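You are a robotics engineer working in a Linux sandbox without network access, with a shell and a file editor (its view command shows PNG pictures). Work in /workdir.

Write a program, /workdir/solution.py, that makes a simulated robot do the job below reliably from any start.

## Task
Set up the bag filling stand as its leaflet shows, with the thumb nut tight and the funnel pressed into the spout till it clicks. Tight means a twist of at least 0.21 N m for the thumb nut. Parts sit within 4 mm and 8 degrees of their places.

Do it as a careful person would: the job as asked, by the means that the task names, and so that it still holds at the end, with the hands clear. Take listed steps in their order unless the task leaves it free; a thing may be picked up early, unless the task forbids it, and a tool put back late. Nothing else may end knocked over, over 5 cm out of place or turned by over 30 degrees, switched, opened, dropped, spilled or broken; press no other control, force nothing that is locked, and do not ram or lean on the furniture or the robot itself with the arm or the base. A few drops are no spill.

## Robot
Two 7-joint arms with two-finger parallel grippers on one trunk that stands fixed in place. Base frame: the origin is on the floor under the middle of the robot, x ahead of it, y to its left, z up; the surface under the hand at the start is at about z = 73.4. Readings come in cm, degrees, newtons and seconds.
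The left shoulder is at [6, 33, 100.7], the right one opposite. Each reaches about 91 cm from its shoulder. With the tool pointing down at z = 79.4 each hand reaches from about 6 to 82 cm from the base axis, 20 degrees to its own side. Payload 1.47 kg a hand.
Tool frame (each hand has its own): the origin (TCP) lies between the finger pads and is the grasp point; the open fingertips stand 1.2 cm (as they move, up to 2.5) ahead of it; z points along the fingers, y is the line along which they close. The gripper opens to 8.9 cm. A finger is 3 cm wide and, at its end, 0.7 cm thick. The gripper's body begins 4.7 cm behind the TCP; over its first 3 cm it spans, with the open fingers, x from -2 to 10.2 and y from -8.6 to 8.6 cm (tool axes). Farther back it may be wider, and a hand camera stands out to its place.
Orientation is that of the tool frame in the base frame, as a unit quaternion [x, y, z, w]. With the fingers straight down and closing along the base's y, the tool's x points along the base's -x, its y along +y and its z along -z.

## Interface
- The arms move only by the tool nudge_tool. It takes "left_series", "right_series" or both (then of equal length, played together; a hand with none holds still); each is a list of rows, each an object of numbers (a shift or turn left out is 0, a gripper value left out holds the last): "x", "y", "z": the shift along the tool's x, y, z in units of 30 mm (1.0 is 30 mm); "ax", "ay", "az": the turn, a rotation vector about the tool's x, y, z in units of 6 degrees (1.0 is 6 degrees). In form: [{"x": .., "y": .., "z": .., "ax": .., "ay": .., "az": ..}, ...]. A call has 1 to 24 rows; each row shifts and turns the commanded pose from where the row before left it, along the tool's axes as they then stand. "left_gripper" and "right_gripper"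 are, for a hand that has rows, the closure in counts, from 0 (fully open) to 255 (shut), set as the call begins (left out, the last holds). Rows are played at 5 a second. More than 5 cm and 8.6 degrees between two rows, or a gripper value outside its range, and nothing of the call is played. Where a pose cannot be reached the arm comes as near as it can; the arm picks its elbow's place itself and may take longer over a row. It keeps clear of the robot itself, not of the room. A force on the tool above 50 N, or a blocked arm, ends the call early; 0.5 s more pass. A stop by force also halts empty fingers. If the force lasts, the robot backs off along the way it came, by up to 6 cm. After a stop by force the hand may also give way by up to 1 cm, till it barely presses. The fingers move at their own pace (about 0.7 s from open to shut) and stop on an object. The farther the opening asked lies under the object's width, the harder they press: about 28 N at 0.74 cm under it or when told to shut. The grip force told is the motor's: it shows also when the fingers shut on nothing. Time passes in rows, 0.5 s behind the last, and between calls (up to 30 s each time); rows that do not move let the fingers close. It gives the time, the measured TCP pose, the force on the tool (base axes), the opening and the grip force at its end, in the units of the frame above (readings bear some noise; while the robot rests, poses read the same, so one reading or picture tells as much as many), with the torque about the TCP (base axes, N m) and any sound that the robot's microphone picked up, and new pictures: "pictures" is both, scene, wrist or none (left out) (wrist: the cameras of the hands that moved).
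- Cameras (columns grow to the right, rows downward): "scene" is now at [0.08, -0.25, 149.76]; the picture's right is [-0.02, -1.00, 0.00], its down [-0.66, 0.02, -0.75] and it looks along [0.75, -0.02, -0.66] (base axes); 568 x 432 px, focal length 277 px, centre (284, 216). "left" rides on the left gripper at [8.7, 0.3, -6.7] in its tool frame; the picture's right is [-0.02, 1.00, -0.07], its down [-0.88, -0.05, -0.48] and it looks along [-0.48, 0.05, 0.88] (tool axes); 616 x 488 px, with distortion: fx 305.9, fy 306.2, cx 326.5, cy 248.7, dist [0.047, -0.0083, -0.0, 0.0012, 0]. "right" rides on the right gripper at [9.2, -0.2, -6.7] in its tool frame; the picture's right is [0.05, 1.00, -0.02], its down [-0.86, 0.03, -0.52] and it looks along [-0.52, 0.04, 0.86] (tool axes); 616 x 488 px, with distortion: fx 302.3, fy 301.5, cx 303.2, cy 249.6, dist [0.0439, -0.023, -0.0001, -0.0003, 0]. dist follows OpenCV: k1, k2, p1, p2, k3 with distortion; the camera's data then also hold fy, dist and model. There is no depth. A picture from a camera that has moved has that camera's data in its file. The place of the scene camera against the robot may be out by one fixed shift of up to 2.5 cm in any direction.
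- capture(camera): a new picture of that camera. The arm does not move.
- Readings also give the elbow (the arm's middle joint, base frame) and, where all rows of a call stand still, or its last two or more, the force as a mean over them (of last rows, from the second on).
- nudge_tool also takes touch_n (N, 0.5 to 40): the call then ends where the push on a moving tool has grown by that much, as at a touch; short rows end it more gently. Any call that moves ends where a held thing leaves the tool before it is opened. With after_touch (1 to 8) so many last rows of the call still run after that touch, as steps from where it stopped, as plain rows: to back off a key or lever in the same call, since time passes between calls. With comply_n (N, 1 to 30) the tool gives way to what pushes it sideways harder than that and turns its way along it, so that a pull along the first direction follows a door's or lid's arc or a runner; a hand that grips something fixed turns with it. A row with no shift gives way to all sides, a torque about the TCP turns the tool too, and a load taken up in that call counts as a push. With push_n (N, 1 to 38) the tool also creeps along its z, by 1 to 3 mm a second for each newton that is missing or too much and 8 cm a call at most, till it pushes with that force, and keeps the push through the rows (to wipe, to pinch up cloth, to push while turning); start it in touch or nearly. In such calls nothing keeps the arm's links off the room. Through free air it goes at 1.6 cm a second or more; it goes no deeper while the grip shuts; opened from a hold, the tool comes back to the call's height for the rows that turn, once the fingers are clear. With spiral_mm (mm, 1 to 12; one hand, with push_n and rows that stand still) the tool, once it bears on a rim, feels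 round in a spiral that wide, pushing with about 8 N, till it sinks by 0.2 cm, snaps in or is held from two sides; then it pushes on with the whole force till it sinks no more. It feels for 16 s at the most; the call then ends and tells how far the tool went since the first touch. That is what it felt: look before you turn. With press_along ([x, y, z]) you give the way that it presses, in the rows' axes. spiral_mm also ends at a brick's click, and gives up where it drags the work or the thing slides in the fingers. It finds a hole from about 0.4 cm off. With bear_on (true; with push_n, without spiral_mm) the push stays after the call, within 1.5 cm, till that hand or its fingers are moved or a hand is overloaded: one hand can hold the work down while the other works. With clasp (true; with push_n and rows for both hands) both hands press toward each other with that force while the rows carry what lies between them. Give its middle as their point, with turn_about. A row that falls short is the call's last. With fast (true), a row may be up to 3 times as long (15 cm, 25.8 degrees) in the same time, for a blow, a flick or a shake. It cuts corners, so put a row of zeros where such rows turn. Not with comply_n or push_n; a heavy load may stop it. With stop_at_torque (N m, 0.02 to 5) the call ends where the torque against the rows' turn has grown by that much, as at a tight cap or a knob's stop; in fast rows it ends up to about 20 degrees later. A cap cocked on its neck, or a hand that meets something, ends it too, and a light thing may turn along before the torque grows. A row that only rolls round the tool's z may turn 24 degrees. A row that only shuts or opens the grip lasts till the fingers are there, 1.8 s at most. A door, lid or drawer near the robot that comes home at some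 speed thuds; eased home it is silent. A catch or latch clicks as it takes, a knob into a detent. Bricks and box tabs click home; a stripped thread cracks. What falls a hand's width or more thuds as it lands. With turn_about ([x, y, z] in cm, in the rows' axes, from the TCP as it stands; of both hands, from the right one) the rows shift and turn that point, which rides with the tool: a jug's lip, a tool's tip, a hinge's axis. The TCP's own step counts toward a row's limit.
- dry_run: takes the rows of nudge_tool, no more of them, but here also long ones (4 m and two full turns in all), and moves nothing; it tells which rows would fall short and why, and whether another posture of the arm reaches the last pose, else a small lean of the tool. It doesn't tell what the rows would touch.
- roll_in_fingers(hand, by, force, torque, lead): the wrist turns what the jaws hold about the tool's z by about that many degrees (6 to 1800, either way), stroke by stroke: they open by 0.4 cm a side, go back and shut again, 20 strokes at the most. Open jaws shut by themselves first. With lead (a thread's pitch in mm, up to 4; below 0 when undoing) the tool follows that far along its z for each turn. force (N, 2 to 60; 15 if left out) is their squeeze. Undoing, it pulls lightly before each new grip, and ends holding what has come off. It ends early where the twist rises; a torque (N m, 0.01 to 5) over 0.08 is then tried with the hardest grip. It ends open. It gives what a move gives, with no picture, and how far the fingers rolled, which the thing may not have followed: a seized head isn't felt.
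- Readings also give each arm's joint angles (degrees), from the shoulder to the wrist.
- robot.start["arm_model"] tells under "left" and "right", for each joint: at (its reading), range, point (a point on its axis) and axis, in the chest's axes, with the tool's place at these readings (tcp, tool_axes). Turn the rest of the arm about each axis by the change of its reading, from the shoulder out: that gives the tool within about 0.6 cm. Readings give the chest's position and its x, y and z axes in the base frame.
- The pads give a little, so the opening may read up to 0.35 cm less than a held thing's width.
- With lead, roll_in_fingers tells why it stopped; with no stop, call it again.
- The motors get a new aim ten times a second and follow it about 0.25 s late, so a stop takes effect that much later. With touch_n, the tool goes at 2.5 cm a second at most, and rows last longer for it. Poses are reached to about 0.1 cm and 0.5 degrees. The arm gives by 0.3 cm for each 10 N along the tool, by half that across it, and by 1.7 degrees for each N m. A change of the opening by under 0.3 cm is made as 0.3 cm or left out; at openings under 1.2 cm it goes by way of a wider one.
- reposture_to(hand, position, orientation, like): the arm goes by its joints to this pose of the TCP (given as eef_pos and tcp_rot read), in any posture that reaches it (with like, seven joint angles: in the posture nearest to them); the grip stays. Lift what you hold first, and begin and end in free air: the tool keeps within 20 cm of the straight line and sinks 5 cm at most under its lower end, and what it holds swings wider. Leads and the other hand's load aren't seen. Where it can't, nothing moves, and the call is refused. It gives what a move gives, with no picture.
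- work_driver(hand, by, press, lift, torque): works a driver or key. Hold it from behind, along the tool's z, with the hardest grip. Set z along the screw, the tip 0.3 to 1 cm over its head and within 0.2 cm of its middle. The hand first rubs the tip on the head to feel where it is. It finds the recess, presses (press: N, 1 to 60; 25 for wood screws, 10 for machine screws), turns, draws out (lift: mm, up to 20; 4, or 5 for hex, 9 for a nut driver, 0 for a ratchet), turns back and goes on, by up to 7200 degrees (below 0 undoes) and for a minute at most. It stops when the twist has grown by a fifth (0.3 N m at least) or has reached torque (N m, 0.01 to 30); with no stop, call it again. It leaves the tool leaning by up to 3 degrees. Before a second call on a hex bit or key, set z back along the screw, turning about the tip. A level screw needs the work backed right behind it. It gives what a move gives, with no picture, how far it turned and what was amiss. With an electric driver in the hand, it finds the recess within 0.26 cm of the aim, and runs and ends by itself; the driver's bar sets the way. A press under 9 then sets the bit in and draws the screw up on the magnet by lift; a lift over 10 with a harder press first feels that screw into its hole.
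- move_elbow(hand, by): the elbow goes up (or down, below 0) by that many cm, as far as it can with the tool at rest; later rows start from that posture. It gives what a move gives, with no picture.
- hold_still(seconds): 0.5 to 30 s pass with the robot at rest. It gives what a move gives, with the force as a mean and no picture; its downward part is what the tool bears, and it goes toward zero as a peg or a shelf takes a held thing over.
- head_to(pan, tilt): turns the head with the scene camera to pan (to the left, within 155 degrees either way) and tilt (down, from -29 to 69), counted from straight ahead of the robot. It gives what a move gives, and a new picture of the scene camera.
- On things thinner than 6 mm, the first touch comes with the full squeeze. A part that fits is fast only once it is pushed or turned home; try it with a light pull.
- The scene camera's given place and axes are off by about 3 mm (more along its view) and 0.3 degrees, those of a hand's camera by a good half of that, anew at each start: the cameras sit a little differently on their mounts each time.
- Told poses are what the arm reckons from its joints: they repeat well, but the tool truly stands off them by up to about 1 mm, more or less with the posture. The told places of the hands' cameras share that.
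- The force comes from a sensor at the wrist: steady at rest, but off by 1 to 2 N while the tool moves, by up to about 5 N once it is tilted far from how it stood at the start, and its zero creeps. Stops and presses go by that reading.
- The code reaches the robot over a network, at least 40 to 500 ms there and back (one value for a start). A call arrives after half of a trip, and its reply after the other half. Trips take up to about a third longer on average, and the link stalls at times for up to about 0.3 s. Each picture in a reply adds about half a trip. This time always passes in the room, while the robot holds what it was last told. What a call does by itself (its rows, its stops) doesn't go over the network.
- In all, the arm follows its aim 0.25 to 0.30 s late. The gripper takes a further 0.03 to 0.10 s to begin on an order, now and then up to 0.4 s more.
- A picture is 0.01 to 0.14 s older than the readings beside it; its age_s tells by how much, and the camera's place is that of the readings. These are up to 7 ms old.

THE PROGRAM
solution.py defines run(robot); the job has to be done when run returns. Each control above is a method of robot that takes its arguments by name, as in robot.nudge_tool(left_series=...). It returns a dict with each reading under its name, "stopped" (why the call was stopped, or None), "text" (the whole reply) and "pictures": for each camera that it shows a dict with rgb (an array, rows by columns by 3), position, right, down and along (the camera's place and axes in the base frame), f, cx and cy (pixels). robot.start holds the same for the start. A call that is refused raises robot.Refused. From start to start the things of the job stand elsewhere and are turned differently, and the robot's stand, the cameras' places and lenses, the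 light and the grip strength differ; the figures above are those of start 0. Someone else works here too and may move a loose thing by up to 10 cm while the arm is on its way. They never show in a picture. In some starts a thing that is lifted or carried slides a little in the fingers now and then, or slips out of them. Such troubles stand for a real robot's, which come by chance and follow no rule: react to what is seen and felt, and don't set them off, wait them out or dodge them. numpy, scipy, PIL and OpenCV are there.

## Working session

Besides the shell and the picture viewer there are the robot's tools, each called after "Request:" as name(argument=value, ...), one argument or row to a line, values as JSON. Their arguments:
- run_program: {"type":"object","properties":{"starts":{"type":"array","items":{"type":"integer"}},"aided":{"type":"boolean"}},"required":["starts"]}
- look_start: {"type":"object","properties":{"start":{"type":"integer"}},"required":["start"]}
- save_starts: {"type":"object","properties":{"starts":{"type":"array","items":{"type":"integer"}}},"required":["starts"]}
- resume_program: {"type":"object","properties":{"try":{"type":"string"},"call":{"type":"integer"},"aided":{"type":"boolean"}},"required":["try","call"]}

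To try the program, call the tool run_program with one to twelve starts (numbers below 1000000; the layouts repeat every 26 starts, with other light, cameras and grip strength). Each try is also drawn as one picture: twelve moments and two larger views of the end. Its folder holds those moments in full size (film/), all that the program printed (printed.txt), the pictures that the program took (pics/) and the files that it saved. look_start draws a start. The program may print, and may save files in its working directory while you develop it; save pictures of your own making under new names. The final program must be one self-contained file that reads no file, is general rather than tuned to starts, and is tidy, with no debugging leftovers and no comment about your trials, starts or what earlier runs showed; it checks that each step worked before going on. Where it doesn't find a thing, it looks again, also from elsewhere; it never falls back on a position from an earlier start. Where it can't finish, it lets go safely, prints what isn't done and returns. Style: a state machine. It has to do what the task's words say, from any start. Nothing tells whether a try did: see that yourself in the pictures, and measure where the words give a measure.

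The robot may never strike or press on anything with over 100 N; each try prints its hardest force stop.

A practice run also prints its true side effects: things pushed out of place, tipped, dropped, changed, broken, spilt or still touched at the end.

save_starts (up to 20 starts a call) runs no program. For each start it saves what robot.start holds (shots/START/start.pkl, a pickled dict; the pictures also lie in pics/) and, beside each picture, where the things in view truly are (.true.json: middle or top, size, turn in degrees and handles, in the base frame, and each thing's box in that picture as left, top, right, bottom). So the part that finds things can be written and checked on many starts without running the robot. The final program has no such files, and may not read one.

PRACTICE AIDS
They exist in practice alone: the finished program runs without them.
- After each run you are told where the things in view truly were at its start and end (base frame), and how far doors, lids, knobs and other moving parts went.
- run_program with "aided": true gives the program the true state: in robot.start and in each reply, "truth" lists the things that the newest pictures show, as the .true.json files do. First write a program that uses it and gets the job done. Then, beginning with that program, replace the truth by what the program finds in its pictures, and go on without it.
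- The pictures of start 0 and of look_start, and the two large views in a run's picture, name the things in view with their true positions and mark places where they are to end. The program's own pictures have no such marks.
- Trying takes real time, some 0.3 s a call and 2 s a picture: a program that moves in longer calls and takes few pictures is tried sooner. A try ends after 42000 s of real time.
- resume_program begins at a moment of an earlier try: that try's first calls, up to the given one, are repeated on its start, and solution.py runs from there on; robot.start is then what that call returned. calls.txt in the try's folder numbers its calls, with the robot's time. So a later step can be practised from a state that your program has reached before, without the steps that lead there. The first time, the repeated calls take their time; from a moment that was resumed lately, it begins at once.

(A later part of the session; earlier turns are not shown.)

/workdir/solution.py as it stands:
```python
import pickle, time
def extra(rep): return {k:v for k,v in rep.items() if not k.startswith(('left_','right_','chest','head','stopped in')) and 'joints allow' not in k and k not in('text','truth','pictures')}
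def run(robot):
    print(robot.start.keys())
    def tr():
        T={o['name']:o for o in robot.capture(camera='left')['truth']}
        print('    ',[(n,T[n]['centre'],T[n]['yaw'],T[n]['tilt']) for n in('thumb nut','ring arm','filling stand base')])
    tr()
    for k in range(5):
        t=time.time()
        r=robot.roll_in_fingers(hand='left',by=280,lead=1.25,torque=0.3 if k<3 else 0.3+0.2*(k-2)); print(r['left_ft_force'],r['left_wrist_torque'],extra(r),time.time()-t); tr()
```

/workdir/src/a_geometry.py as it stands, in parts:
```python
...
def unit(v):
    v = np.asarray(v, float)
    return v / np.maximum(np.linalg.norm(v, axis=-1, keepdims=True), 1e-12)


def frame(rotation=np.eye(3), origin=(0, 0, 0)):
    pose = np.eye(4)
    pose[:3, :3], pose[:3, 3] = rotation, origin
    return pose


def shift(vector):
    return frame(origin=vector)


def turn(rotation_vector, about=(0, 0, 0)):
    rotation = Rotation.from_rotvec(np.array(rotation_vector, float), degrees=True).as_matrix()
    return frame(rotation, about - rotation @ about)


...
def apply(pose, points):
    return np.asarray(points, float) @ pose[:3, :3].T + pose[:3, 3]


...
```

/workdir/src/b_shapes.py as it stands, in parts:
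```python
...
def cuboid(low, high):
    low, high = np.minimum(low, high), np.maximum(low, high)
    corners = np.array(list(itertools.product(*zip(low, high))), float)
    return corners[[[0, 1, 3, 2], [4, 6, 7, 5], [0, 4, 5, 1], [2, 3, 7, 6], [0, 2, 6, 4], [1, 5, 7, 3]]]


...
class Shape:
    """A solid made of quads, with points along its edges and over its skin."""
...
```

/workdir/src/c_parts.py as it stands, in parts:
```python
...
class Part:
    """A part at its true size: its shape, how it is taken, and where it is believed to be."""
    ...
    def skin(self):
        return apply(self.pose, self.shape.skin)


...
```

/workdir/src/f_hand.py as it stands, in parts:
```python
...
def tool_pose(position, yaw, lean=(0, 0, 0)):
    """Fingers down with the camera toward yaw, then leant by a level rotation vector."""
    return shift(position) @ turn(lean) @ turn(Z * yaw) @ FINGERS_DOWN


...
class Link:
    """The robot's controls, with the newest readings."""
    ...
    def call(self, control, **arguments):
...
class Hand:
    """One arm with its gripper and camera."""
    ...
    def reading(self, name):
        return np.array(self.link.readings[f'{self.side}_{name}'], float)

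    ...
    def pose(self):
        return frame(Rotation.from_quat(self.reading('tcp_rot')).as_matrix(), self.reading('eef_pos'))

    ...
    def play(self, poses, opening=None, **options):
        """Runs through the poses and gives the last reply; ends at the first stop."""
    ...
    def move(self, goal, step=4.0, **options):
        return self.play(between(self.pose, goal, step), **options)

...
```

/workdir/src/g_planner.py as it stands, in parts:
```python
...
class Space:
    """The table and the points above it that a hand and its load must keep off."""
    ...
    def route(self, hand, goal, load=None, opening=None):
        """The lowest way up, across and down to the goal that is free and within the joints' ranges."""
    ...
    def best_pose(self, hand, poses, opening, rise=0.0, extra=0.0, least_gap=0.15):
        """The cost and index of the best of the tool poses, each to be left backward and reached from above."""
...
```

Request:
resume_program(
  try="runs/008_start2",
  call=76,
  aided=true,
)

```text
start 2: the program ran to its end; ended at 379 s after 11 calls; force stops 0; side effects: none; picture: runs/009_start2/film.png
truly, at the start (base frame, cm): spill dish middle [66.8, 24.8, 73.5], turned 57.0 degrees; spacer sleeve middle [68.8, 9.1, 78.7], turned -110.0 degrees; ring arm middle [43.9, 24.1, 73.0], turned 81.0 degrees; bag spout middle [53.3, 8.2, 75.4], turned 65.0 degrees; thumb nut middle [42.3, -13.4, 73.0], turned -16.0 degrees; filling funnel middle [38.0, -6.0, 76.1], turned -175.0 degrees; filling stand base middle [59.5, -1.6, 80.7], turned -51.0 degrees; burnt bar middle [49.3, -36.2, 73.9], turned -81.0 degrees; bar rest middle [49.3, -36.2, 72.8], turned -81.0 degrees; terminal nut middle [61.2, -40.5,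 80.8], turned -88.0 degrees; funnel rest middle [68.3, -20.2, 73.7], turned -123.0 degrees
truly, at the end (base frame, cm): spill dish middle [57.6, -3.1, 74.7], turned 84.0 degrees; spacer sleeve middle [63.8, 1.8, 79.9], turned -96.0 degrees; ring arm middle [60.4, -1.0, 87.1], turned -51.0 degrees; bag spout middle [53.3, 8.2, 75.4], turned 65.0 degrees; thumb nut middle [63.9, 1.9, 88.6], turned 14.0 degrees; filling funnel middle [38.0, -6.0, 76.1], turned -175.0 degrees; filling stand base middle [59.6, -1.6, 80.7], turned -50.0 degrees; filling stand leaflet middle [87.1, 4.5, 84.7], turned -95.0 degrees; funnel rest middle [68.3, -20.2, 73.7], turned -123.0 degrees; sealer press arm middle [62.0, -72.2, 99.1], turned to 100.0 degrees (shut 0.0, open 100.0); terminal nut middle [61.7, -61.4, 80.8], turned -88.0 degrees; scrap tray middle [45.9, -72.4, 73.3], turned -59.0 degrees; new bar middle [61.5, -50.9, 79.5], turned -89.0 degrees; terminal nut middle [61.2, -40.5, 80.8], turned -88.0 degrees; bag sealer middle [61.3, -54.7, 78.3], turned -89.0 degrees; burnt bar middle [49.3, -36.2, 73.9], turned -81.0 degrees
truly, parts that move: sealer press arm turns from 0 (shut) to 100 (open) degrees: 100 at the start, 100 to 100 on the way, 100 at the end
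dict_keys(['stopped', 'text', 't', 'left_eef_pos', 'left_tcp_rot', 'left_ft_force', 'left_mean force', 'left_wrist_torque', 'left_width', 'left_grip_force', 'left_joint angles', 'left_elbow', 'right_eef_pos', 'right_tcp_rot', 'right_ft_force', 'right_mean force', 'right_wrist_torque', 'right_width', 'right_grip_force', 'right_joint angles', 'right_elbow', 'chest position', 'chest axes', 'head pan, tilt', 'fingers rolled', 'strokes', 'truth', 'pictures', 'arm_model'])
     [('thumb nut', [63.8, 1.9, 88.7], 25.0, 0), ('ring arm', [60.3, -1.0, 87.0], -51.0, 3), ('filling stand base', [59.6, -1.6, 80.7], -51.0, 0)]
[0.2, 0.2, 0.2] [-0.04, 0.03, 0.0] {'stopped': None, 't': 284.4, 'fingers rolled': 280.0, 'strokes': 3} 32.66959095001221
     [('thumb nut', [63.8, 1.9, 88.6], 102.0, 0), ('ring arm', [60.4, -1.0, 87.1], -51.0, 0), ('filling stand base', [59.6, -1.6, 80.7], -51.0, 0)]
[-0.1, 0.1, 0.2] [-0.03, -0.01, 0.0] {'stopped': 'the twist at the wrist rose to the torque asked for', 't': 298.9, 'fingers rolled': 62.0, 'strokes': 3} 21.785271644592285
     [('thumb nut', [63.8, 1.9, 88.6], 21.0, 0), ('ring arm', [60.4, -1.0, 87.1], -51.0, 0), ('filling stand base', [59.6, -1.6, 80.7], -50.0, 0)]
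[0.2, 0.0, 0.2] [-0.02, 0.03, 0.0] {'stopped': 'the twist at the wrist rose to the torque asked for', 't': 310.8, 'fingers rolled': 1.0, 'strokes': 2} 15.946971654891968
     [('thumb nut', [63.8, 1.9, 88.6], 20.0, 0), ('ring arm', [60.4, -1.0, 87.1], -51.0, 0), ('filling stand base', [59.6, -1.6, 80.7], -50.0, 0)]
[0.2, 0.0, 0.0] [-0.02, 0.03, 0.01] {'stopped': None, 't': 357.0, 'fingers rolled': 280.0, 'strokes': 6} 56.555909633636475
     [('thumb nut', [63.9, 1.9, 88.6], 16.0, 0), ('ring arm', [60.4, -1.0, 87.1], -51.0, 0), ('filling stand base', [59.6, -1.6, 80.7], -51.0, 0)]
[0.3, -0.3, 0.2] [0.02, 0.05, 0.01] {'stopped': None, 't': 378.4, 'fingers rolled': 280.0, 'strokes': 3} 35.25264000892639
     [('thumb nut', [63.9, 1.9, 88.6], 14.0, 0), ('ring arm', [60.4, -1.0, 87.1], -51.0, 0), ('filling stand base', [59.6, -1.6, 80.7], -50.0, 0)]
```

```bash
cd /workdir; ls runs; head -4 runs/009*/printed.txt | cut -c1-700
```

```text
002_start1
003_start0
004_start0
005_start0
006_start2
007_start0
008_start2
009_start2
dict_keys(['stopped', 'text', 't', 'left_eef_pos', 'left_tcp_rot', 'left_ft_force', 'left_mean force', 'left_wrist_torque', 'left_width', 'left_grip_force', 'left_joint angles', 'left_elbow', 'right_eef_pos', 'right_tcp_rot', 'right_ft_force', 'right_mean force', 'right_wrist_torque', 'right_width', 'right_grip_force', 'right_joint angles', 'right_elbow', 'chest position', 'chest axes', 'head pan, tilt', 'fingers rolled', 'strokes', 'truth', 'pictures', 'arm_model'])
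     [('thumb nut', [63.8, 1.9, 88.7], 25.0, 0), ('ring arm', [60.3, -1.0, 87.0], -51.0, 3), ('filling stand base', [59.6, -1.6, 80.7], -51.0, 0)]
[0.2, 0.2, 0.2] [-0.04, 0.03, 0.0] {'stopped': None, 't': 284.4, 'fingers rolled': 280.0, 'strokes': 3} 32.66959095001221
     [('thumb nut', [63.8, 1.9, 88.6], 102.0, 0), ('ring arm', [60.4, -1.0, 87.1], -51.0, 0), ('filling stand base', [59.6, -1.6, 80.7], -51.0, 0)]
```

```bash
cd /workdir; grep -n hold_still runs/008_start2/calls.txt; cat > dev/exp3.py <<'E'
import pickle, time
np.set_printoptions(precision=2,suppress=True)
def camera_pose(p): return frame(np.transpose([p['right'],p['down'],p['along']]),p['position'])
def extra(rep): return {k:(v[:60] if k=='stopped' and v else v) for k,v in rep.items() if not k.startswith(('left_','right_','chest','head','stopped in')) and 'joints allow' not in k and k not in('text','truth','pictures')}
def run(robot):
    link=Link(robot); side='left' if robot.start['left_grip_force']>10 else 'right'; h=Hand(link,side)
    n={3.0:'ring arm',2.9:'thumb nut',4.5:'bag spout',0.6:'filling funnel',2.5:'spacer sleeve'}[round(h.opening,1)]
    def tr():
        T={o['name']:o for o in robot.capture(camera=side)['truth']}
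        print('    ',[(k,T[k]['centre'],T[k]['yaw'],T[k]['tilt']) for k in(n,'filling stand base')])
    home=h.pose; depth={'ring arm':4.3,'thumb nut':2,'bag spout':6,'filling funnel':2.5,'spacer sleeve':5}[n]
    if n=='thumb nut': home=shift((.08,-.06,0))@home
    def say(tag,rep): print(tag,h.pose[:3,3]-home[:3,3],'F',h.reading('ft_force')-f0,'T',h.reading('wrist_torque'),extra(rep))
    f0=h.reading('ft_force'); tr()
    for mode,off in (('own',(.3,0)),('own',(0,-.15)),('spiral',(0,.3)),('comply',(-.15,0)),('own',(0,0))):
        print(mode,off); h.move(shift((*off,0))@home); h.move(shift((*off,-.3))@home)
        say('touch',h.move(shift((*off,-depth))@home,.25,touch_n=3))
        if mode=='own':
            for k in range(5):
                f=h.reading('ft_force')-f0
                say(' step',h.play([shift((*(f[:2]*.03),-.15))@h.pose]))
        elif mode=='spiral': say(' spiral',h.play([h.pose]*3,push_n=6,spiral_mm=4))
        else: say(' comply',h.play([h.pose]*10,push_n=5,comply_n=1))
        tr(); say(' up',h.move(shift((0,0,home[2,3]-h.pose[2,3]))@h.pose,.5,touch_n=9))
E
cat src/{a,b,c,d,f,g}_*.py dev/exp3.py > solution.py
```

```text
15:15 34.0 s hold_still
32:32 56.6 s hold_still
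51:51 87.5 s hold_still
68:68 113.1 s hold_still
93:93 288.1 s hold_still
110:110 312.7 s hold_still
```

Request:
resume_program(
  try="runs/008_start2",
  call=68,
  aided=true,
)

```text
start 2: the program ran to its end; ended at 162 s after 44 calls; force stops 0; side effects: filler nut is still touched; picture: runs/010_start2/film.png
truly, at the start (base frame, cm): spill dish middle [66.8, 24.8, 73.5], turned 57.0 degrees; spacer sleeve middle [68.8, 9.1, 78.7], turned -110.0 degrees; ring arm middle [43.9, 24.1, 73.0], turned 81.0 degrees; bag spout middle [53.3, 8.2, 75.4], turned 65.0 degrees; thumb nut middle [42.3, -13.4, 73.0], turned -16.0 degrees; filling funnel middle [38.0, -6.0, 76.1], turned -175.0 degrees; filling stand base middle [59.5, -1.6, 80.7], turned -51.0 degrees; burnt bar middle [49.3, -36.2, 73.9], turned -81.0 degrees; bar rest middle [49.3, -36.2, 72.8], turned -81.0 degrees; terminal nut middle [61.2, -40.5, 80.8], turned -88.0 degrees; funnel rest middle [68.3, -20.2, 73.7], turned -123.0 degrees
truly, at the end (base frame, cm): spill dish middle [57.6, -2.9, 74.7], turned 85.0 degrees; spacer sleeve middle [63.7, 2.0, 79.9], turned -95.0 degrees; ring arm middle [60.3, -0.8, 86.9], turned -50.0 degrees; bag spout middle [53.3, 8.2, 75.4], turned 65.0 degrees; thumb nut middle [63.7, 1.8, 90.2], turned 57.0 degrees; filling funnel middle [38.0, -6.0, 76.1], turned -175.0 degrees; filling stand base middle [59.5, -1.5, 80.7], turned -50.0 degrees; filling stand leaflet middle [87.1, 4.5, 84.7], turned -95.0 degrees; funnel rest middle [68.3, -20.2, 73.7], turned -123.0 degrees; sealer press arm middle [62.0, -72.2, 99.1], turned to 100.0 degrees (shut 0.0, open 100.0); terminal nut middle [61.7, -61.4, 80.8], turned -88.0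 degrees; scrap tray middle [45.9, -72.4, 73.3], turned -59.0 degrees; new bar middle [61.5, -50.9, 79.5], turned -89.0 degrees; terminal nut middle [61.2, -40.5, 80.8], turned -88.0 degrees; bag sealer middle [61.3, -54.7, 78.3], turned -89.0 degrees; burnt bar middle [49.3, -36.2, 73.9], turned -81.0 degrees
truly, parts that move: sealer press arm turns from 0 (shut) to 100 (open) degrees: 100 at the start, 100 to 100 on the way, 100 at the end
-0.19 -1.  ] F [-0.9  0.2  5.5] T [0.08 0.05 0.  ] {'stopped': None, 't': 128.4}
 step [-0.04 -0.19 -1.  ] F [1.1 0.1 6.4] T [ 0.03 -0.01 -0.01] {'stopped': None, 't': 129.3}
 step [-0.04 -0.19 -1.  ] F [-2.4  0.9  9.8] T [0.06 0.06 0.01] {'stopped': None, 't': 130.2}
 step [-0.05 -0.19 -1.  ] F [ 0.1 -0.7 10.3] T [ 0.04 -0.03  0.  ] {'stopped': None, 't': 131.0}
     [('thumb nut', [63.8, 1.6, 89.9], 57.0, 1), ('filling stand base', [59.5, -1.6, 80.7], -51.0, 0)]
 up [-0.13 -0.16 -0.77] F [0.  0.  0.2] T [ 0.01  0.03 -0.01] {'stopped': None, 't': 132.7}
spiral (0, 0.3)
touch [-0.03  0.23 -1.08] F [ 0.  -0.4  0.5] T [-0.04  0.03  0.  ] {'stopped': 'stopped in row 5 (left hand): the force on the tool changed ', 't': 136.5}
 spiral [ 0.05  0.09 -1.6 ] F [-1.5  1.3  0.7] T [-0.08 -0.06  0.01] {'stopped': 'stopped in row 3 (left hand): it sank and bears again, or is', 't': 141.8, 'the left tool went since the first touch': [0.03, -0.09, -0.48]}
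     [('thumb nut', [63.8, 1.9, 89.3], 57.0, 0), ('filling stand base', [59.5, -1.6, 80.7], -51.0, 0)]
 up [ 0.01  0.07 -1.65] F [-0.2  0.5 -0.6] T [0.06 0.01 0.  ] {'stopped': 'stopped in row 3 (left hand): the force on the tool changed ', 't': 143.3}
comply (-0.15, 0)
touch [-0.05  0.09 -1.17] F [0.3 0.6 0.3] T [0.02 0.01 0.  ] {'stopped': 'stopped in row 7 (left hand): the force on the tool changed ', 't': 148.6}
 comply [ 0.    0.23 -1.66] F [ 3.3  0.6 -0.8] T [0.26 0.11 0.03] {'stopped': None, 't': 151.3}
     [('thumb nut', [63.8, 2.0, 89.3], 57.0, 0), ('filling stand base', [59.5, -1.5, 80.7], -50.0, 0)]
 up [-0.1   0.06  0.07] F [-0.3  0.2 -0.1] T [-0.01 -0.01 -0.02] {'stopped': None, 't': 153.0}
own (0, 0)
touch [-0.01  0.   -1.06] F [0.1 0.2 0.5] T [0.02 0.04 0.  ] {'stopped': 'stopped in row 6 (left hand): the force on the tool changed ', 't': 156.5}
 step [-0.01  0.   -1.06] F [-0.2  0.   2.6] T [ 0.05  0.02 -0.01] {'stopped': None, 't': 157.4}
 step [-0.01  0.   -1.06] F [-1.   0.2  5.4] T [0.08 0.06 0.  ] {'stopped': None, 't': 158.3}
 step [ 0.    0.   -1.06] F [-1.9  0.6  6.8] T [0.06 0.03 0.  ] {'stopped': None, 't': 159.2}
 step [-0.01  0.   -1.06] F [ 0.3 -1.   8.3] T [0.05 0.   0.  ] {'stopped': None, 't': 160.1}
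 step [-0.01  0.   -1.06] F [-0.8  0.7 10. ] T [0.05 0.08 0.  ] {'stopped': None, 't': 160.9}
     [('thumb nut', [63.8, 1.8, 89.9], 56.0, 1), ('filling stand base', [59.5, -1.5, 80.7], -50.0, 0)]
 up [-0.08  0.01 -0.8 ] F [-0.2  0.1  0.2] T [ 0.01 -0.01  0.  ] {'stopped': None, 't': 162.4}
```

```bash
cd /workdir; head -33 runs/010*/printed.txt | cut -c1-400
```

```text
     [('thumb nut', [63.7, 1.9, 90.9], 57.0, 0), ('filling stand base', [59.5, -1.6, 80.7], -51.0, 0)]
own (0.3, 0)
touch [ 0.32  0.   -1.  ] F [-0.3  0.   0.9] T [0.03 0.02 0.  ] {'stopped': 'stopped in row 6 (left hand): the force on the tool changed ', 't': 117.2}
 step [ 0.34  0.01 -1.  ] F [0.  0.2 2.3] T [0.   0.03 0.  ] {'stopped': None, 't': 118.0}
 step [ 0.34  0.01 -1.  ] F [-0.8  0.5  5.3] T [0.03 0.09 0.01] {'stopped': None, 't': 118.9}
 step [ 0.34  0.01 -1.  ] F [ 0.6 -0.3  7.2] T [0.05 0.08 0.  ] {'stopped': None, 't': 119.9}
 step [ 0.34  0.01 -1.  ] F [0.1 0.6 9. ] T [0.03 0.06 0.  ] {'stopped': None, 't': 120.8}
 step [ 0.35  0.01 -1.  ] F [-2.6  1.2 10.7] T [0.08 0.15 0.01] {'stopped': None, 't': 121.7}
     [('thumb nut', [64.1, 1.8, 89.9], 57.0, 0), ('filling stand base', [59.5, -1.6, 80.7], -51.0, 0)]
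 up [ 0.25  0.06 -0.81] F [0.1 0.1 0.1] T [0.01 0.04 0.  ] {'stopped': None, 't': 123.2}
own (0, -0.15)
touch [-0.05 -0.19 -1.  ] F [-0.2  0.2  0.7] T [0.   0.01 0.  ] {'stopped': 'stopped in row 6 (left hand): the force on the tool changed ', 't': 126.7}
 step [-0.04 -0.19 -1.  ] F [0.1 0.2 2.5] T [ 0.    0.04 -0.01] {'stopped': None, 't': 127.5}
 step [-0.03 -0.19 -1.  ] F [-0.9  0.2  5.5] T [0.08 0.05 0.  ] {'stopped': None, 't': 128.4}
 step [-0.04 -0.19 -1.  ] F [1.1 0.1 6.4] T [ 0.03 -0.01 -0.01] {'stopped': None, 't': 129.3}
 step [-0.04 -0.19 -1.  ] F [-2.4  0.9  9.8] T [0.06 0.06 0.01] {'stopped': None, 't': 130.2}
 step [-0.05 -0.19 -1.  ] F [ 0.1 -0.7 10.3] T [ 0.04 -0.03  0.  ] {'stopped': None, 't': 131.0}
     [('thumb nut', [63.8, 1.6, 89.9], 57.0, 1), ('filling stand base', [59.5, -1.6, 80.7], -51.0, 0)]
 up [-0.13 -0.16 -0.77] F [0.  0.  0.2] T [ 0.01  0.03 -0.01] {'stopped': None, 't': 132.7}
spiral (0, 0.3)
touch [-0.03  0.23 -1.08] F [ 0.  -0.4  0.5] T [-0.04  0.03  0.  ] {'stopped': 'stopped in row 5 (left hand): the force on the tool changed ', 't': 136.5}
 spiral [ 0.05  0.09 -1.6 ] F [-1.5  1.3  0.7] T [-0.08 -0.06  0.01] {'stopped': 'stopped in row 3 (left hand): it sank and bears again, or is', 't': 141.8, 'the left tool went since the first touch': [0.03, -0.09, -0.48]}
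     [('thumb nut', [63.8, 1.9, 89.3], 57.0, 0), ('filling stand base', [59.5, -1.6, 80.7], -51.0, 0)]
 up [ 0.01  0.07 -1.65] F [-0.2  0.5 -0.6] T [0.06 0.01 0.  ] {'stopped': 'stopped in row 3 (left hand): the force on the tool changed ', 't': 143.3}
comply (-0.15, 0)
touch [-0.05  0.09 -1.17] F [0.3 0.6 0.3] T [0.02 0.01 0.  ] {'stopped': 'stopped in row 7 (left hand): the force on the tool changed ', 't': 148.6}
 comply [ 0.    0.23 -1.66] F [ 3.3  0.6 -0.8] T [0.26 0.11 0.03] {'stopped': None, 't': 151.3}
     [('thumb nut', [63.8, 2.0, 89.3], 57.0, 0), ('filling stand base', [59.5, -1.5, 80.7], -50.0, 0)]
 up [-0.1   0.06  0.07] F [-0.3  0.2 -0.1] T [-0.01 -0.01 -0.02] {'stopped': None, 't': 153.0}
own (0, 0)
touch [-0.01  0.   -1.06] F [0.1 0.2 0.5] T [0.02 0.04 0.  ] {'stopped': 'stopped in row 6 (left hand): the force on the tool changed ', 't': 156.5}
 step [-0.01  0.   -1.06] F [-0.2  0.   2.6] T [ 0.05  0.02 -0.01] {'stopped': None, 't': 157.4}
 step [-0.01  0.   -1.06] F [-1.   0.2  5.4] T [0.08 0.06 0.  ] {'stopped': None, 't': 158.3}
```

```bash
cd /workdir; cat > dev/collect.py <<'E'
import pickle, time
np.set_printoptions(precision=2,suppress=True)
def camera_pose(p): return frame(np.transpose([p['right'],p['down'],p['along']]),p['position'])
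TN={BASE:'filling stand base',FUNNEL:'filling funnel'}
def run(robot):
    link=Link(robot); H={s:Hand(link,s) for s in('left','right')}
    T={}; log=[]; rng=np.random.default_rng(int(abs(robot.start['left_eef_pos'][0])*100)); t0=time.time()
    def keep(h,tag,rep):
        for o in rep['truth']: T[o['name']]=o
        p=dict(rep['pictures'][h.side]); p['rgb']=cv2.imencode('.png',p['rgb'])[1]
        log.append(dict(tag=tag,side=h.side,pic=p,tool=h.pose,opening=h.opening,truth={o['name']:o for o in rep['truth']}))
    for h in H.values(): keep(h,'start',robot.start)
    free=Space(73.4,np.array([[200.,0,0]]))
    def go(h,goal,sp,load=None,opening=None):
        path=sp.route(h,goal,load,opening)
        if not path: print('no route'); return False
        rep=h.play(path,opening)
        if rep['stopped']: print(rep['stopped'])
        return True
    def shot(h,tag): keep(h,tag,link.call('capture',camera=h.side))
    for h in H.values(): go(h,h.parking,free)
    for h in H.values():
        sg=np.sign(h.arm.shoulder[1])
        for y in (32,8):
            for d in ((6,0,0),(0,0,0),(0,-6*sg,0)):
                g=tool_pose((0,0,0),0,-30*Y); g=shift(np.array([59,y*sg,114])+d-(g@h.mount)[:3,3])@g
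                go(h,g,free,None,0.5); shot(h,'survey')
        go(h,h.parking,free)
    b=T[TN[BASE]]; s=(b['size'][2]/17+b['size'][1]/15.7+b['size'][0]/12.4)/3; table=b['foot_top_z'][0]
    pts=[]
    for n,o in T.items():
        sz=np.array(o['size'])/2
        if o['tilt']%180>20: sz=np.array([max(sz)*1.1]*2+[(o['foot_top_z'][1]-o['foot_top_z'][0])/2]) if 'press' not in n else np.array([8,5,18])
        p=Shape(cuboid(-sz,sz)).skin[::7]
        if 'leaflet' in n: p=p[(p[:,1]+sz[1])>(p[:,2]+sz[2])*0.4]
        if n==TN[BASE]: pts.append(apply(shift(o['centre'])@turn(Z*(o['yaw']+90)),Part(BASE,s).shape.skin-Part(BASE,s).shape.middle)); continue
        pts.append(apply(shift(o['centre'])@turn(Z*o['yaw']),p))
    sp=Space(table,np.concatenate(pts))
    bp=shift(b['centre'])@turn(Z*(b['yaw']+90))
    targets=[(n,np.array(T[TN.get(n,n)]['centre'])+(4*Z if n==SLEEVE else 0),d) for n,d in zip(LEAFLET_ORDER,(18,20,19,16,18,22))]+[('post',apply(bp,(5.3,0,6)),17),(BASE,apply(bp,(0,0,-7)),22)]
    for h in H.values():
        for n,c,d in targets:
            if (c[1]>b['centre'][1])!=(h.side=='left') and n not in('post',BASE): continue
            for k in range(2):
                C=[]
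                for i in range(60):
                    g=tool_pose((0,0,0),rng.uniform(-120,0) if k else rng.uniform(0,120),(rng.uniform(-20,20),rng.uniform(-40,0),0)); cam=g@h.mount
                    C.append(shift(c-cam[:3,3]-d*unit(cam[:3,2]-.1*cam[:3,1]))@g)
                cost,i=sp.best_pose(h,np.array(C),8.87,0,rng.uniform(0,2,60),1.5)
                if i is not None and go(h,C[i],sp,None,8.87): shot(h,n)
        go(h,h.parking,sp)
    pickle.dump(log,open('log.pkl','wb')); print(len(log),time.time()-t0)
E
cat src/{a,b,c,d,f,g}_*.py dev/collect.py > solution.py
```

```text
(no output)
```

Request:
run_program(
  starts=[0,1,3,5,6,7,8,9,10,11],
  aided=true,
)

```text
start 0: the program ran to its end; ended at 135 s after 71 calls; force stops 0; side effects: none; picture: runs/011_start0/film.png
truly, at the start (base frame, cm): spill dish middle [65.5, 15.8, 74.7], turned 63.0 degrees; spacer sleeve middle [69.5, 5.2, 79.9], turned -119.0 degrees; ring arm middle [53.0, 7.8, 74.2], turned 168.0 degrees; bag spout middle [52.0, -21.5, 76.6], turned 6.0 degrees; thumb nut middle [49.9, -12.7, 74.1], turned 109.0 degrees; filling funnel middle [70.2, -33.0, 77.2], turned -30.0 degrees; terminal nut middle [72.0, -48.2, 82.1], turned -87.0 degrees; funnel rest middle [73.2, -27.3, 74.8], turned -81.0 degrees; burnt bar middle [55.8, -45.4, 75.1], turned -117.0 degrees; bar rest middle [55.8, -45.4, 74.0], turned -117.0 degrees; filling stand base middle [63.4, -5.7, 81.9], turned -114.0 degrees; new bar middle [72.6, -58.9, 80.8], turned -87.0 degrees; filling stand leaflet middle [87.8, -9.5, 85.7], turned -86.0 degrees; bag sealer middle [72.5, -62.7, 79.6], turned -87.0 degrees
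truly, at the end (base frame, cm): spill dish middle [65.5, 15.8, 74.7], turned 63.0 degrees; spacer sleeve middle [69.5, 5.2, 79.9], turned -119.0 degrees; ring arm middle [53.0, 7.8, 74.2], turned 168.0 degrees; bag spout middle [52.0, -21.5, 76.6], turned 6.0 degrees; thumb nut middle [49.9, -12.7, 74.1], turned 109.0 degrees; filling funnel middle [70.2, -33.0, 77.2], turned -30.0 degrees; burnt bar middle [55.8, -45.4, 75.1], turned -117.0 degrees; bar rest middle [55.8, -45.4, 74.0], turned -117.0 degrees; scrap tray middle [59.5, -73.4, 74.5], turned -75.0 degrees
34 160.42181158065796

start 1: the program crashed; ended at 48 s after 28 calls; force stops 0; side effects: none; picture: runs/011_start1/film.png
truly, at the start (base frame, cm): spill dish middle [73.3, 7.0, 74.6], turned -69.0 degrees; spacer sleeve middle [65.1, -2.7, 79.9], turned -89.0 degrees; ring arm middle [47.3, -10.4, 74.1], turned -76.0 degrees; bag spout middle [60.2, 8.6, 76.5], turned 0.0 degrees; thumb nut middle [50.0, 1.2, 74.1], turned -86.0 degrees; filling funnel middle [58.9, -34.1, 76.5], turned -13.0 degrees; funnel rest middle [64.6, -25.8, 74.8], turned -97.0 degrees; filling stand base middle [65.5, -12.3, 81.9], turned -93.0 degrees; burnt bar middle [45.4, -48.2, 74.9], turned -47.0 degrees; bar rest middle [45.4, -48.2, 73.9], turned -47.0 degrees
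truly, at the end (base frame, cm): spill dish middle [73.3, 7.0, 74.6], turned -69.0 degrees; spacer sleeve middle [65.1, -2.7, 79.9], turned -89.0 degrees; ring arm middle [47.3, -10.4, 74.1], turned -76.0 degrees; bag spout middle [60.2, 8.6, 76.5], turned 0.0 degrees; thumb nut middle [50.0, 1.2, 74.1], turned -86.0 degrees; filling funnel middle [58.9, -34.1, 76.5], turned -13.0 degrees; burnt bar middle [45.4, -48.2, 74.9], turned -47.0 degrees; bar rest middle [45.4, -48.2, 73.9], turned -47.0 degrees; terminal nut middle [62.8, -56.4, 81.5], turned -97.0 degrees; new bar middle [61.6, -66.3, 80.2], turned -97.0 degrees; sealer press arm middle [59.2, -86.4, 99.0], turned to 100.0 degrees (shut 0.0, open 100.0); terminal nut middle [60.5, -76.2, 81.5], turned -97.0 degrees; scrap tray middle [49.1, -79.5, 74.4], turned -93.0 degrees; bag sealer middle [60.9, -69.8, 79.1], turned -97.0 degrees
truly, parts that move: sealer press arm turns from 0 (shut) to 100 (open) degrees: 100 at the start, 100 to 100 on the way, 100 at the end
Traceback (most recent call last):
  File "solution.py", line 540, in run
    sz=np.array(o['size'])/2
                ~^^^^^^^^
KeyError: 'size'

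start 3: the program crashed; ended at 59 s after 28 calls; force stops 0; side effects: none; picture: runs/011_start3/film.png
truly, at the start (base frame, cm): spill dish middle [70.6, 23.5, 74.5], turned 179.0 degrees; spacer sleeve middle [53.5, 20.1, 79.7], turned -108.0 degrees; ring arm middle [66.1, 36.8, 74.0], turned 137.0 degrees; bag spout middle [44.8, -0.5, 76.4], turned -52.0 degrees; thumb nut middle [49.6, -10.0, 74.0], turned 30.0 degrees; filling funnel middle [61.4, -10.6, 76.4], turned 102.0 degrees; filling stand base middle [62.0, 7.6, 81.8], turned -95.0 degrees; funnel rest middle [67.7, -18.1, 74.7], turned -12.0 degrees; burnt bar middle [54.3, -37.6, 74.9], turned -119.0 degrees; bar rest middle [54.3, -37.6, 73.8], turned -119.0 degrees
truly, at the end (base frame, cm): spill dish middle [70.6, 23.5, 74.5], turned 179.0 degrees; spacer sleeve middle [53.5, 20.1, 79.7], turned -108.0 degrees; ring arm middle [66.1, 36.8, 74.0], turned 137.0 degrees; bag spout middle [44.8, -0.5, 76.4], turned -52.0 degrees; thumb nut middle [49.6, -10.0, 74.0], turned 30.0 degrees; filling funnel middle [61.4, -10.6, 76.4], turned 102.0 degrees; sealer press arm middle [69.4, -69.3, 98.1], turned to 100.0 degrees (shut 0.0, open 100.0); scrap tray middle [55.7, -65.1, 74.3], turned -92.0 degrees; burnt bar middle [54.3, -37.6, 74.9], turned -119.0 degrees; bar rest middle [54.3, -37.6, 73.8], turned -119.0 degrees; terminal nut middle [68.6, -59.3, 81.1], turned -85.0 degrees; new bar middle [67.7, -49.7, 79.9], turned -85.0 degrees; terminal nut middle [66.9, -40.0, 81.1], turned -85.0 degrees; bag sealer middle [67.7, -53.2, 78.9], turned -85.0 degrees
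truly, parts that move: sealer press arm turns from 0 (shut) to 100 (open) degrees: 100 at the start, 100 to 100 on the way, 100 at the end
Traceback (most recent call last):
  File "solution.py", line 540, in run
    sz=np.array(o['size'])/2
                ~^^^^^^^^
KeyError: 'size'

start 5: the program crashed; ended at 45 s after 28 calls; force stops 0; side effects: none; picture: runs/011_start5/film.png
truly, at the start (base frame, cm): spill dish middle [62.8, 36.5, 74.7], turned 37.0 degrees; spacer sleeve middle [54.1, 24.9, 79.8], turned -111.0 degrees; ring arm middle [50.2, 34.1, 74.2], turned -157.0 degrees; bag spout middle [53.3, 10.7, 76.5], turned 160.0 degrees; thumb nut middle [65.4, 28.8, 74.1], turned 147.0 degrees; filling funnel middle [57.7, -3.7, 77.2], turned -72.0 degrees; burnt bar middle [56.1, -20.2, 75.1], turned -127.0 degrees; bar rest middle [56.1, -20.2, 74.0], turned -127.0 degrees; filling stand base middle [67.8, 11.4, 81.8], turned -100.0 degrees; funnel rest middle [69.9, -5.3, 74.8], turned -126.0 degrees; terminal nut middle [67.2, -24.5, 81.8], turned -75.0 degrees
truly, at the end (base frame, cm): spill dish middle [62.8, 36.5, 74.7], turned 37.0 degrees; spacer sleeve middle [54.1, 24.9, 79.8], turned -111.0 degrees; ring arm middle [50.2, 34.1, 74.2], turned -157.0 degrees; bag spout middle [53.3, 10.7, 76.5], turned 160.0 degrees; thumb nut middle [65.4, 28.8, 74.1], turned 147.0 degrees; filling funnel middle [57.7, -3.7, 77.2], turned -72.0 degrees; scrap tray middle [61.6, -54.0, 74.5], turned -84.0 degrees; sealer press arm middle [75.4, -54.5, 99.8], turned to 100.0 degrees (shut 0.0, open 100.0)
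truly, parts that move: sealer press arm turns from 0 (shut) to 100 (open) degrees: 100 at the start, 100 to 100 on the way, 100 at the end
Traceback (most recent call last):
  File "solution.py", line 540, in run
    sz=np.array(o['size'])/2
                ~^^^^^^^^
KeyError: 'size'

start 6: the program crashed; ended at 50 s after 28 calls; force stops 0; side effects: none; picture: runs/011_start6/film.png
truly, at the start (base frame, cm): spill dish middle [80.1, 4.1, 73.5], turned -70.0 degrees; spacer sleeve middle [67.1, -6.8, 78.7], turned -83.0 degrees; ring arm middle [63.1, 7.6, 73.0], turned 169.0 degrees; bag spout middle [55.4, -31.0, 75.4], turned -57.0 degrees; thumb nut middle [74.9, -33.8, 72.9], turned -145.0 degrees; filling funnel middle [50.3, -12.4, 76.1], turned -158.0 degrees; funnel rest middle [64.1, -37.5, 73.7], turned -75.0 degrees; filling stand base middle [66.1, -20.3, 80.8], turned -127.0 degrees; burnt bar middle [50.1, -55.2, 73.8], turned -65.0 degrees; bar rest middle [50.1, -55.2, 72.8], turned -65.0 degrees; terminal nut middle [64.0, -63.4, 79.8], turned -101.0 degrees; filling stand leaflet middle [90.4, -26.5, 84.5], turned -101.0 degrees
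truly, at the end (base frame, cm): spill dish middle [80.1, 4.1, 73.5], turned -70.0 degrees; spacer sleeve middle [67.1, -6.8, 78.7], turned -83.0 degrees; ring arm middle [63.1, 7.6, 73.0], turned 169.0 degrees; bag spout middle [55.4, -31.0, 75.4], turned -57.0 degrees; thumb nut middle [74.9, -33.8, 72.9], turned -145.0 degrees; filling funnel middle [50.3, -12.4, 76.1], turned -158.0 degrees; burnt bar middle [50.1, -55.2, 73.8], turned -65.0 degrees; bar rest middle [50.1, -55.2, 72.8], turned -65.0 degrees; terminal nut middle [64.0, -63.4, 79.8], turned -101.0 degrees; new bar middle [62.2, -72.5, 78.6], turned -101.0 degrees; sealer press arm middle [58.5, -91.0, 96.1], turned to 100.0 degrees (shut 0.0, open 100.0); terminal nut middle [60.4, -81.6, 79.8], turned -101.0 degrees; scrap tray middle [44.7, -85.3, 73.3], turned -82.0 degrees; bag sealer middle [61.3, -75.7, 77.6], turned -101.0 degrees
truly, parts that move: sealer press arm turns from 0 (shut) to 100 (open) degrees: 100 at the start, 100 to 100 on the way, 100 at the end
Traceback (most recent call last):
  File "solution.py", line 540, in run
    sz=np.array(o['size'])/2
                ~^^^^^^^^
KeyError: 'size'

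start 7: the program crashed; ended at 47 s after 28 calls; force stops 0; side effects: none; picture: runs/011_start7/film.png
truly, at the start (base frame, cm): spill dish middle [63.9, 15.3, 73.8], turned -14.0 degrees; spacer sleeve middle [52.0, -4.9, 79.0], turned -125.0 degrees; ring arm middle [49.5, -22.5, 73.4], turned 173.0 degrees; bag spout middle [71.6, 5.0, 75.7], turned -80.0 degrees; thumb nut middle [45.5, -10.8, 73.3], turned -26.0 degrees; filling funnel middle [67.4, -28.5, 76.4], turned 11.0 degrees; burnt bar middle [52.7, -44.1, 74.4], turned -125.0 degrees; bar rest middle [52.7, -44.1, 73.2], turned -125.0 degrees; terminal nut middle [66.0, -49.0, 81.4], turned -90.0 degrees; filling stand base middle [66.3, -9.7, 81.0], turned -51.0 degrees
truly, at the end (base frame, cm): spill dish middle [63.9, 15.3, 73.8], turned -14.0 degrees; spacer sleeve middle [52.0, -4.9, 79.0], turned -125.0 degrees; ring arm middle [49.5, -22.5, 73.4], turned 173.0 degrees; bag spout middle [71.6, 5.0, 75.7], turned -80.0 degrees; thumb nut middle [45.5, -10.8, 73.3], turned -26.0 degrees; filling funnel middle [67.4, -28.5, 76.4], turned 11.0 degrees; burnt bar middle [52.7, -44.1, 74.4], turned -125.0 degrees; bar rest middle [52.7, -44.1, 73.2], turned -125.0 degrees; terminal nut middle [66.0, -49.0, 81.4], turned -90.0 degrees; sealer press arm middle [66.0, -81.5, 100.2], turned to 100.0 degrees (shut 0.0, open 100.0); new bar middle [66.0, -59.7, 80.0], turned -90.0 degrees; terminal nut middle [66.0, -70.4, 81.4], turned -90.0 degrees; bag sealer middle [65.7, -63.6, 78.8], turned -90.0 degrees; scrap tray middle [52.5, -80.7, 73.7], turned -83.0 degrees
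truly, parts that move: sealer press arm turns from 0 (shut) to 100 (open) degrees: 100 at the start, 100 to 100 on the way, 100 at the end
Traceback (most recent call last):
  File "solution.py", line 540, in run
    sz=np.array(o['size'])/2
                ~^^^^^^^^
KeyError: 'size'

start 8: the program crashed; ended at 55 s after 29 calls; force stops 0; side effects: none; picture: runs/011_start8/film.png
truly, at the start (base frame, cm): spill dish middle [70.2, 34.3, 74.1], turned 27.0 degrees; spacer sleeve middle [64.2, 26.4, 79.5], turned -58.0 degrees; ring arm middle [57.3, 9.4, 73.6], turned 38.0 degrees; bag spout middle [59.7, 36.3, 76.1], turned -51.0 degrees; thumb nut middle [42.0, 17.5, 73.6], turned 139.0 degrees; filling funnel middle [72.4, -4.3, 76.8], turned 34.0 degrees; funnel rest middle [69.3, 1.2, 74.3], turned -116.0 degrees; burnt bar middle [58.3, -23.0, 74.5], turned -73.0 degrees; bar rest middle [58.3, -23.0, 73.4], turned -73.0 degrees; filling stand base middle [69.2, 16.9, 81.6], turned -64.0 degrees
truly, at the end (base frame, cm): spill dish middle [70.2, 34.3, 74.1], turned 27.0 degrees; spacer sleeve middle [64.2, 26.4, 79.5], turned -58.0 degrees; ring arm middle [57.3, 9.4, 73.6], turned 38.0 degrees; bag spout middle [59.7, 36.3, 76.1], turned -51.0 degrees; thumb nut middle [42.0, 17.5, 73.6], turned 139.0 degrees; filling funnel middle [72.4, -4.3, 76.8], turned 34.0 degrees; scrap tray middle [64.8, -56.3, 73.9], turned -30.0 degrees
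truly, parts that move: sealer press arm turns from 0 (shut) to 100 (open) degrees: 100 at the start, 100 to 100 on the way, 100 at the end
Traceback (most recent call last):
  File "solution.py", line 540, in run
    sz=np.array(o['size'])/2
                ~^^^^^^^^
KeyError: 'size'

start 9: the program crashed; ended at 47 s after 28 calls; force stops 0; side effects: none; picture: runs/011_start9/film.png
truly, at the start (base frame, cm): spill dish middle [65.0, 5.6, 74.8], turned -74.0 degrees; spacer sleeve middle [73.5, -5.3, 80.2], turned -99.0 degrees; ring arm middle [64.5, -9.8, 74.4], turned 89.0 degrees; bag spout middle [54.6, 1.2, 76.8], turned 18.0 degrees; thumb nut middle [54.9, -19.0, 74.3], turned 27.0 degrees; filling funnel middle [62.4, -40.0, 77.5], turned -84.0 degrees; burnt bar middle [51.0, -52.7, 75.2], turned -90.0 degrees; filling stand base middle [69.1, -23.7, 82.3], turned -103.0 degrees; terminal nut middle [61.1, -59.7, 81.9], turned -101.0 degrees; bar rest middle [51.0, -52.7, 74.1], turned -90.0 degrees; funnel rest middle [67.3, -48.2, 75.0], turned -104.0 degrees; filling stand leaflet middle [89.4, -31.9, 86.7], turned -105.0 degrees; new bar middle [59.1, -69.7, 80.6], turned -101.0 degrees
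truly, at the end (base frame, cm): spill dish middle [65.0, 5.6, 74.8], turned -74.0 degrees; spacer sleeve middle [73.5, -5.3, 80.2], turned -99.0 degrees; ring arm middle [64.5, -9.8, 74.4], turned 89.0 degrees; bag spout middle [54.6, 1.2, 76.8], turned 18.0 degrees; thumb nut middle [54.9, -19.0, 74.3], turned 27.0 degrees; filling funnel middle [62.4, -40.0, 77.5], turned -84.0 degrees; burnt bar middle [51.0, -52.7, 75.2], turned -90.0 degrees; bar rest middle [51.0, -52.7, 74.1], turned -90.0 degrees; terminal nut middle [61.1, -59.7, 81.9], turned -101.0 degrees; new bar middle [59.1, -69.7, 80.6], turned -101.0 degrees; terminal nut middle [57.1, -79.7, 81.9], turned -101.0 degrees; bag sealer middle [58.1, -73.3, 79.5], turned -101.0 degrees; scrap tray middle [42.7, -86.9, 74.7], turned -103.0 degrees
truly, parts that move: sealer press arm turns from 0 (shut) to 100 (open) degrees: 100 at the start, 100 to 100 on the way, 100 at the end
Traceback (most recent call last):
  File "solution.py", line 540, in run
    sz=np.array(o['size'])/2
                ~^^^^^^^^
KeyError: 'size'

start 10: the program crashed; ended at 55 s after 28 calls; force stops 0; side effects: none; picture: runs/011_start10/film.png
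truly, at the start (base frame, cm): spill dish middle [72.3, 17.8, 74.4], turned -62.0 degrees; spacer sleeve middle [66.9, 6.5, 79.6], turned -139.0 degrees; ring arm middle [48.7, -21.3, 73.9], turned 44.0 degrees; bag spout middle [38.6, 4.1, 76.3], turned -35.0 degrees; thumb nut middle [37.7, -2.5, 73.9], turned 133.0 degrees; filling funnel middle [40.7, -10.1, 77.0], turned 84.0 degrees; funnel rest middle [63.9, -26.8, 74.6], turned 130.0 degrees; burnt bar middle [49.7, -51.5, 74.8], turned -138.0 degrees
truly, at the end (base frame, cm): spill dish middle [72.3, 17.8, 74.4], turned -62.0 degrees; spacer sleeve middle [66.9, 6.5, 79.6], turned -139.0 degrees; ring arm middle [48.7, -21.3, 73.9], turned 44.0 degrees; bag spout middle [38.6, 4.1, 76.3], turned -35.0 degrees; thumb nut middle [37.7, -2.5, 73.9], turned 133.0 degrees; filling funnel middle [40.7, -10.1, 77.0], turned 84.0 degrees; burnt bar middle [49.7, -51.5, 74.8], turned -138.0 degrees; bar rest middle [49.7, -51.5, 73.8], turned -138.0 degrees; sealer press arm middle [64.6, -79.2, 97.9], turned to 100.0 degrees (shut 0.0, open 100.0); new bar middle [65.6, -59.7, 79.8], turned -93.0 degrees; terminal nut middle [66.1, -50.0, 81.0], turned -93.0 degrees; scrap tray middle [49.2, -78.5, 74.3], turned -47.0 degrees; terminal nut middle [65.1, -69.3, 81.0], turned -93.0 degrees; bag sealer middle [65.1, -63.1, 78.8], turned -93.0 degrees
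truly, parts that move: sealer press arm turns from 0 (shut) to 100 (open) degrees: 100 at the start, 100 to 100 on the way, 100 at the end
Traceback (most recent call last):
  File "solution.py", line 540, in run
    sz=np.array(o['size'])/2
                ~^^^^^^^^
KeyError: 'size'

start 11: the program crashed; ended at 50 s after 28 calls; force stops 0; side effects: none; picture: runs/011_start11/film.png
truly, at the start (base frame, cm): 
truly, at the end (base frame, cm): spill dish middle [75.1, 9.8, 75.2], turned 98.0 degrees; spacer sleeve middle [67.7, -1.1, 80.4], turned -128.0 degrees; ring arm middle [51.1, -14.4, 74.7], turned 45.0 degrees; bag spout middle [60.1, 14.5, 77.1], turned -140.0 degrees; thumb nut middle [57.2, -1.0, 74.6], turned 51.0 degrees; filling funnel middle [45.4, -26.1, 77.8], turned -99.0 degrees; burnt bar middle [47.6, -60.5, 75.7], turned -128.0 degrees; bar rest middle [47.6, -60.5, 74.5], turned -128.0 degrees; sealer press arm middle [57.7, -83.3, 99.5], turned to 100.0 degrees (shut 0.0, open 100.0); new bar middle [62.7, -63.7, 80.8], turned -104.0 degrees; terminal nut middle [60.2, -73.4, 82.0], turned -104.0 degrees; terminal nut middle [65.1, -54.1, 82.0], turned -104.0 degrees; bag sealer middle [61.5, -67.1, 79.7], turned -104.0 degrees; scrap tray middle [46.2, -82.6, 75.0], turned -98.0 degrees
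truly, parts that move: sealer press arm turns from 0 (shut) to 100 (open) degrees: 100 at the start, 100 to 100 on the way, 100 at the end
Traceback (most recent call last):
  File "solution.py", line 540, in run
    sz=np.array(o['size'])/2
                ~^^^^^^^^
KeyError: 'size'
```

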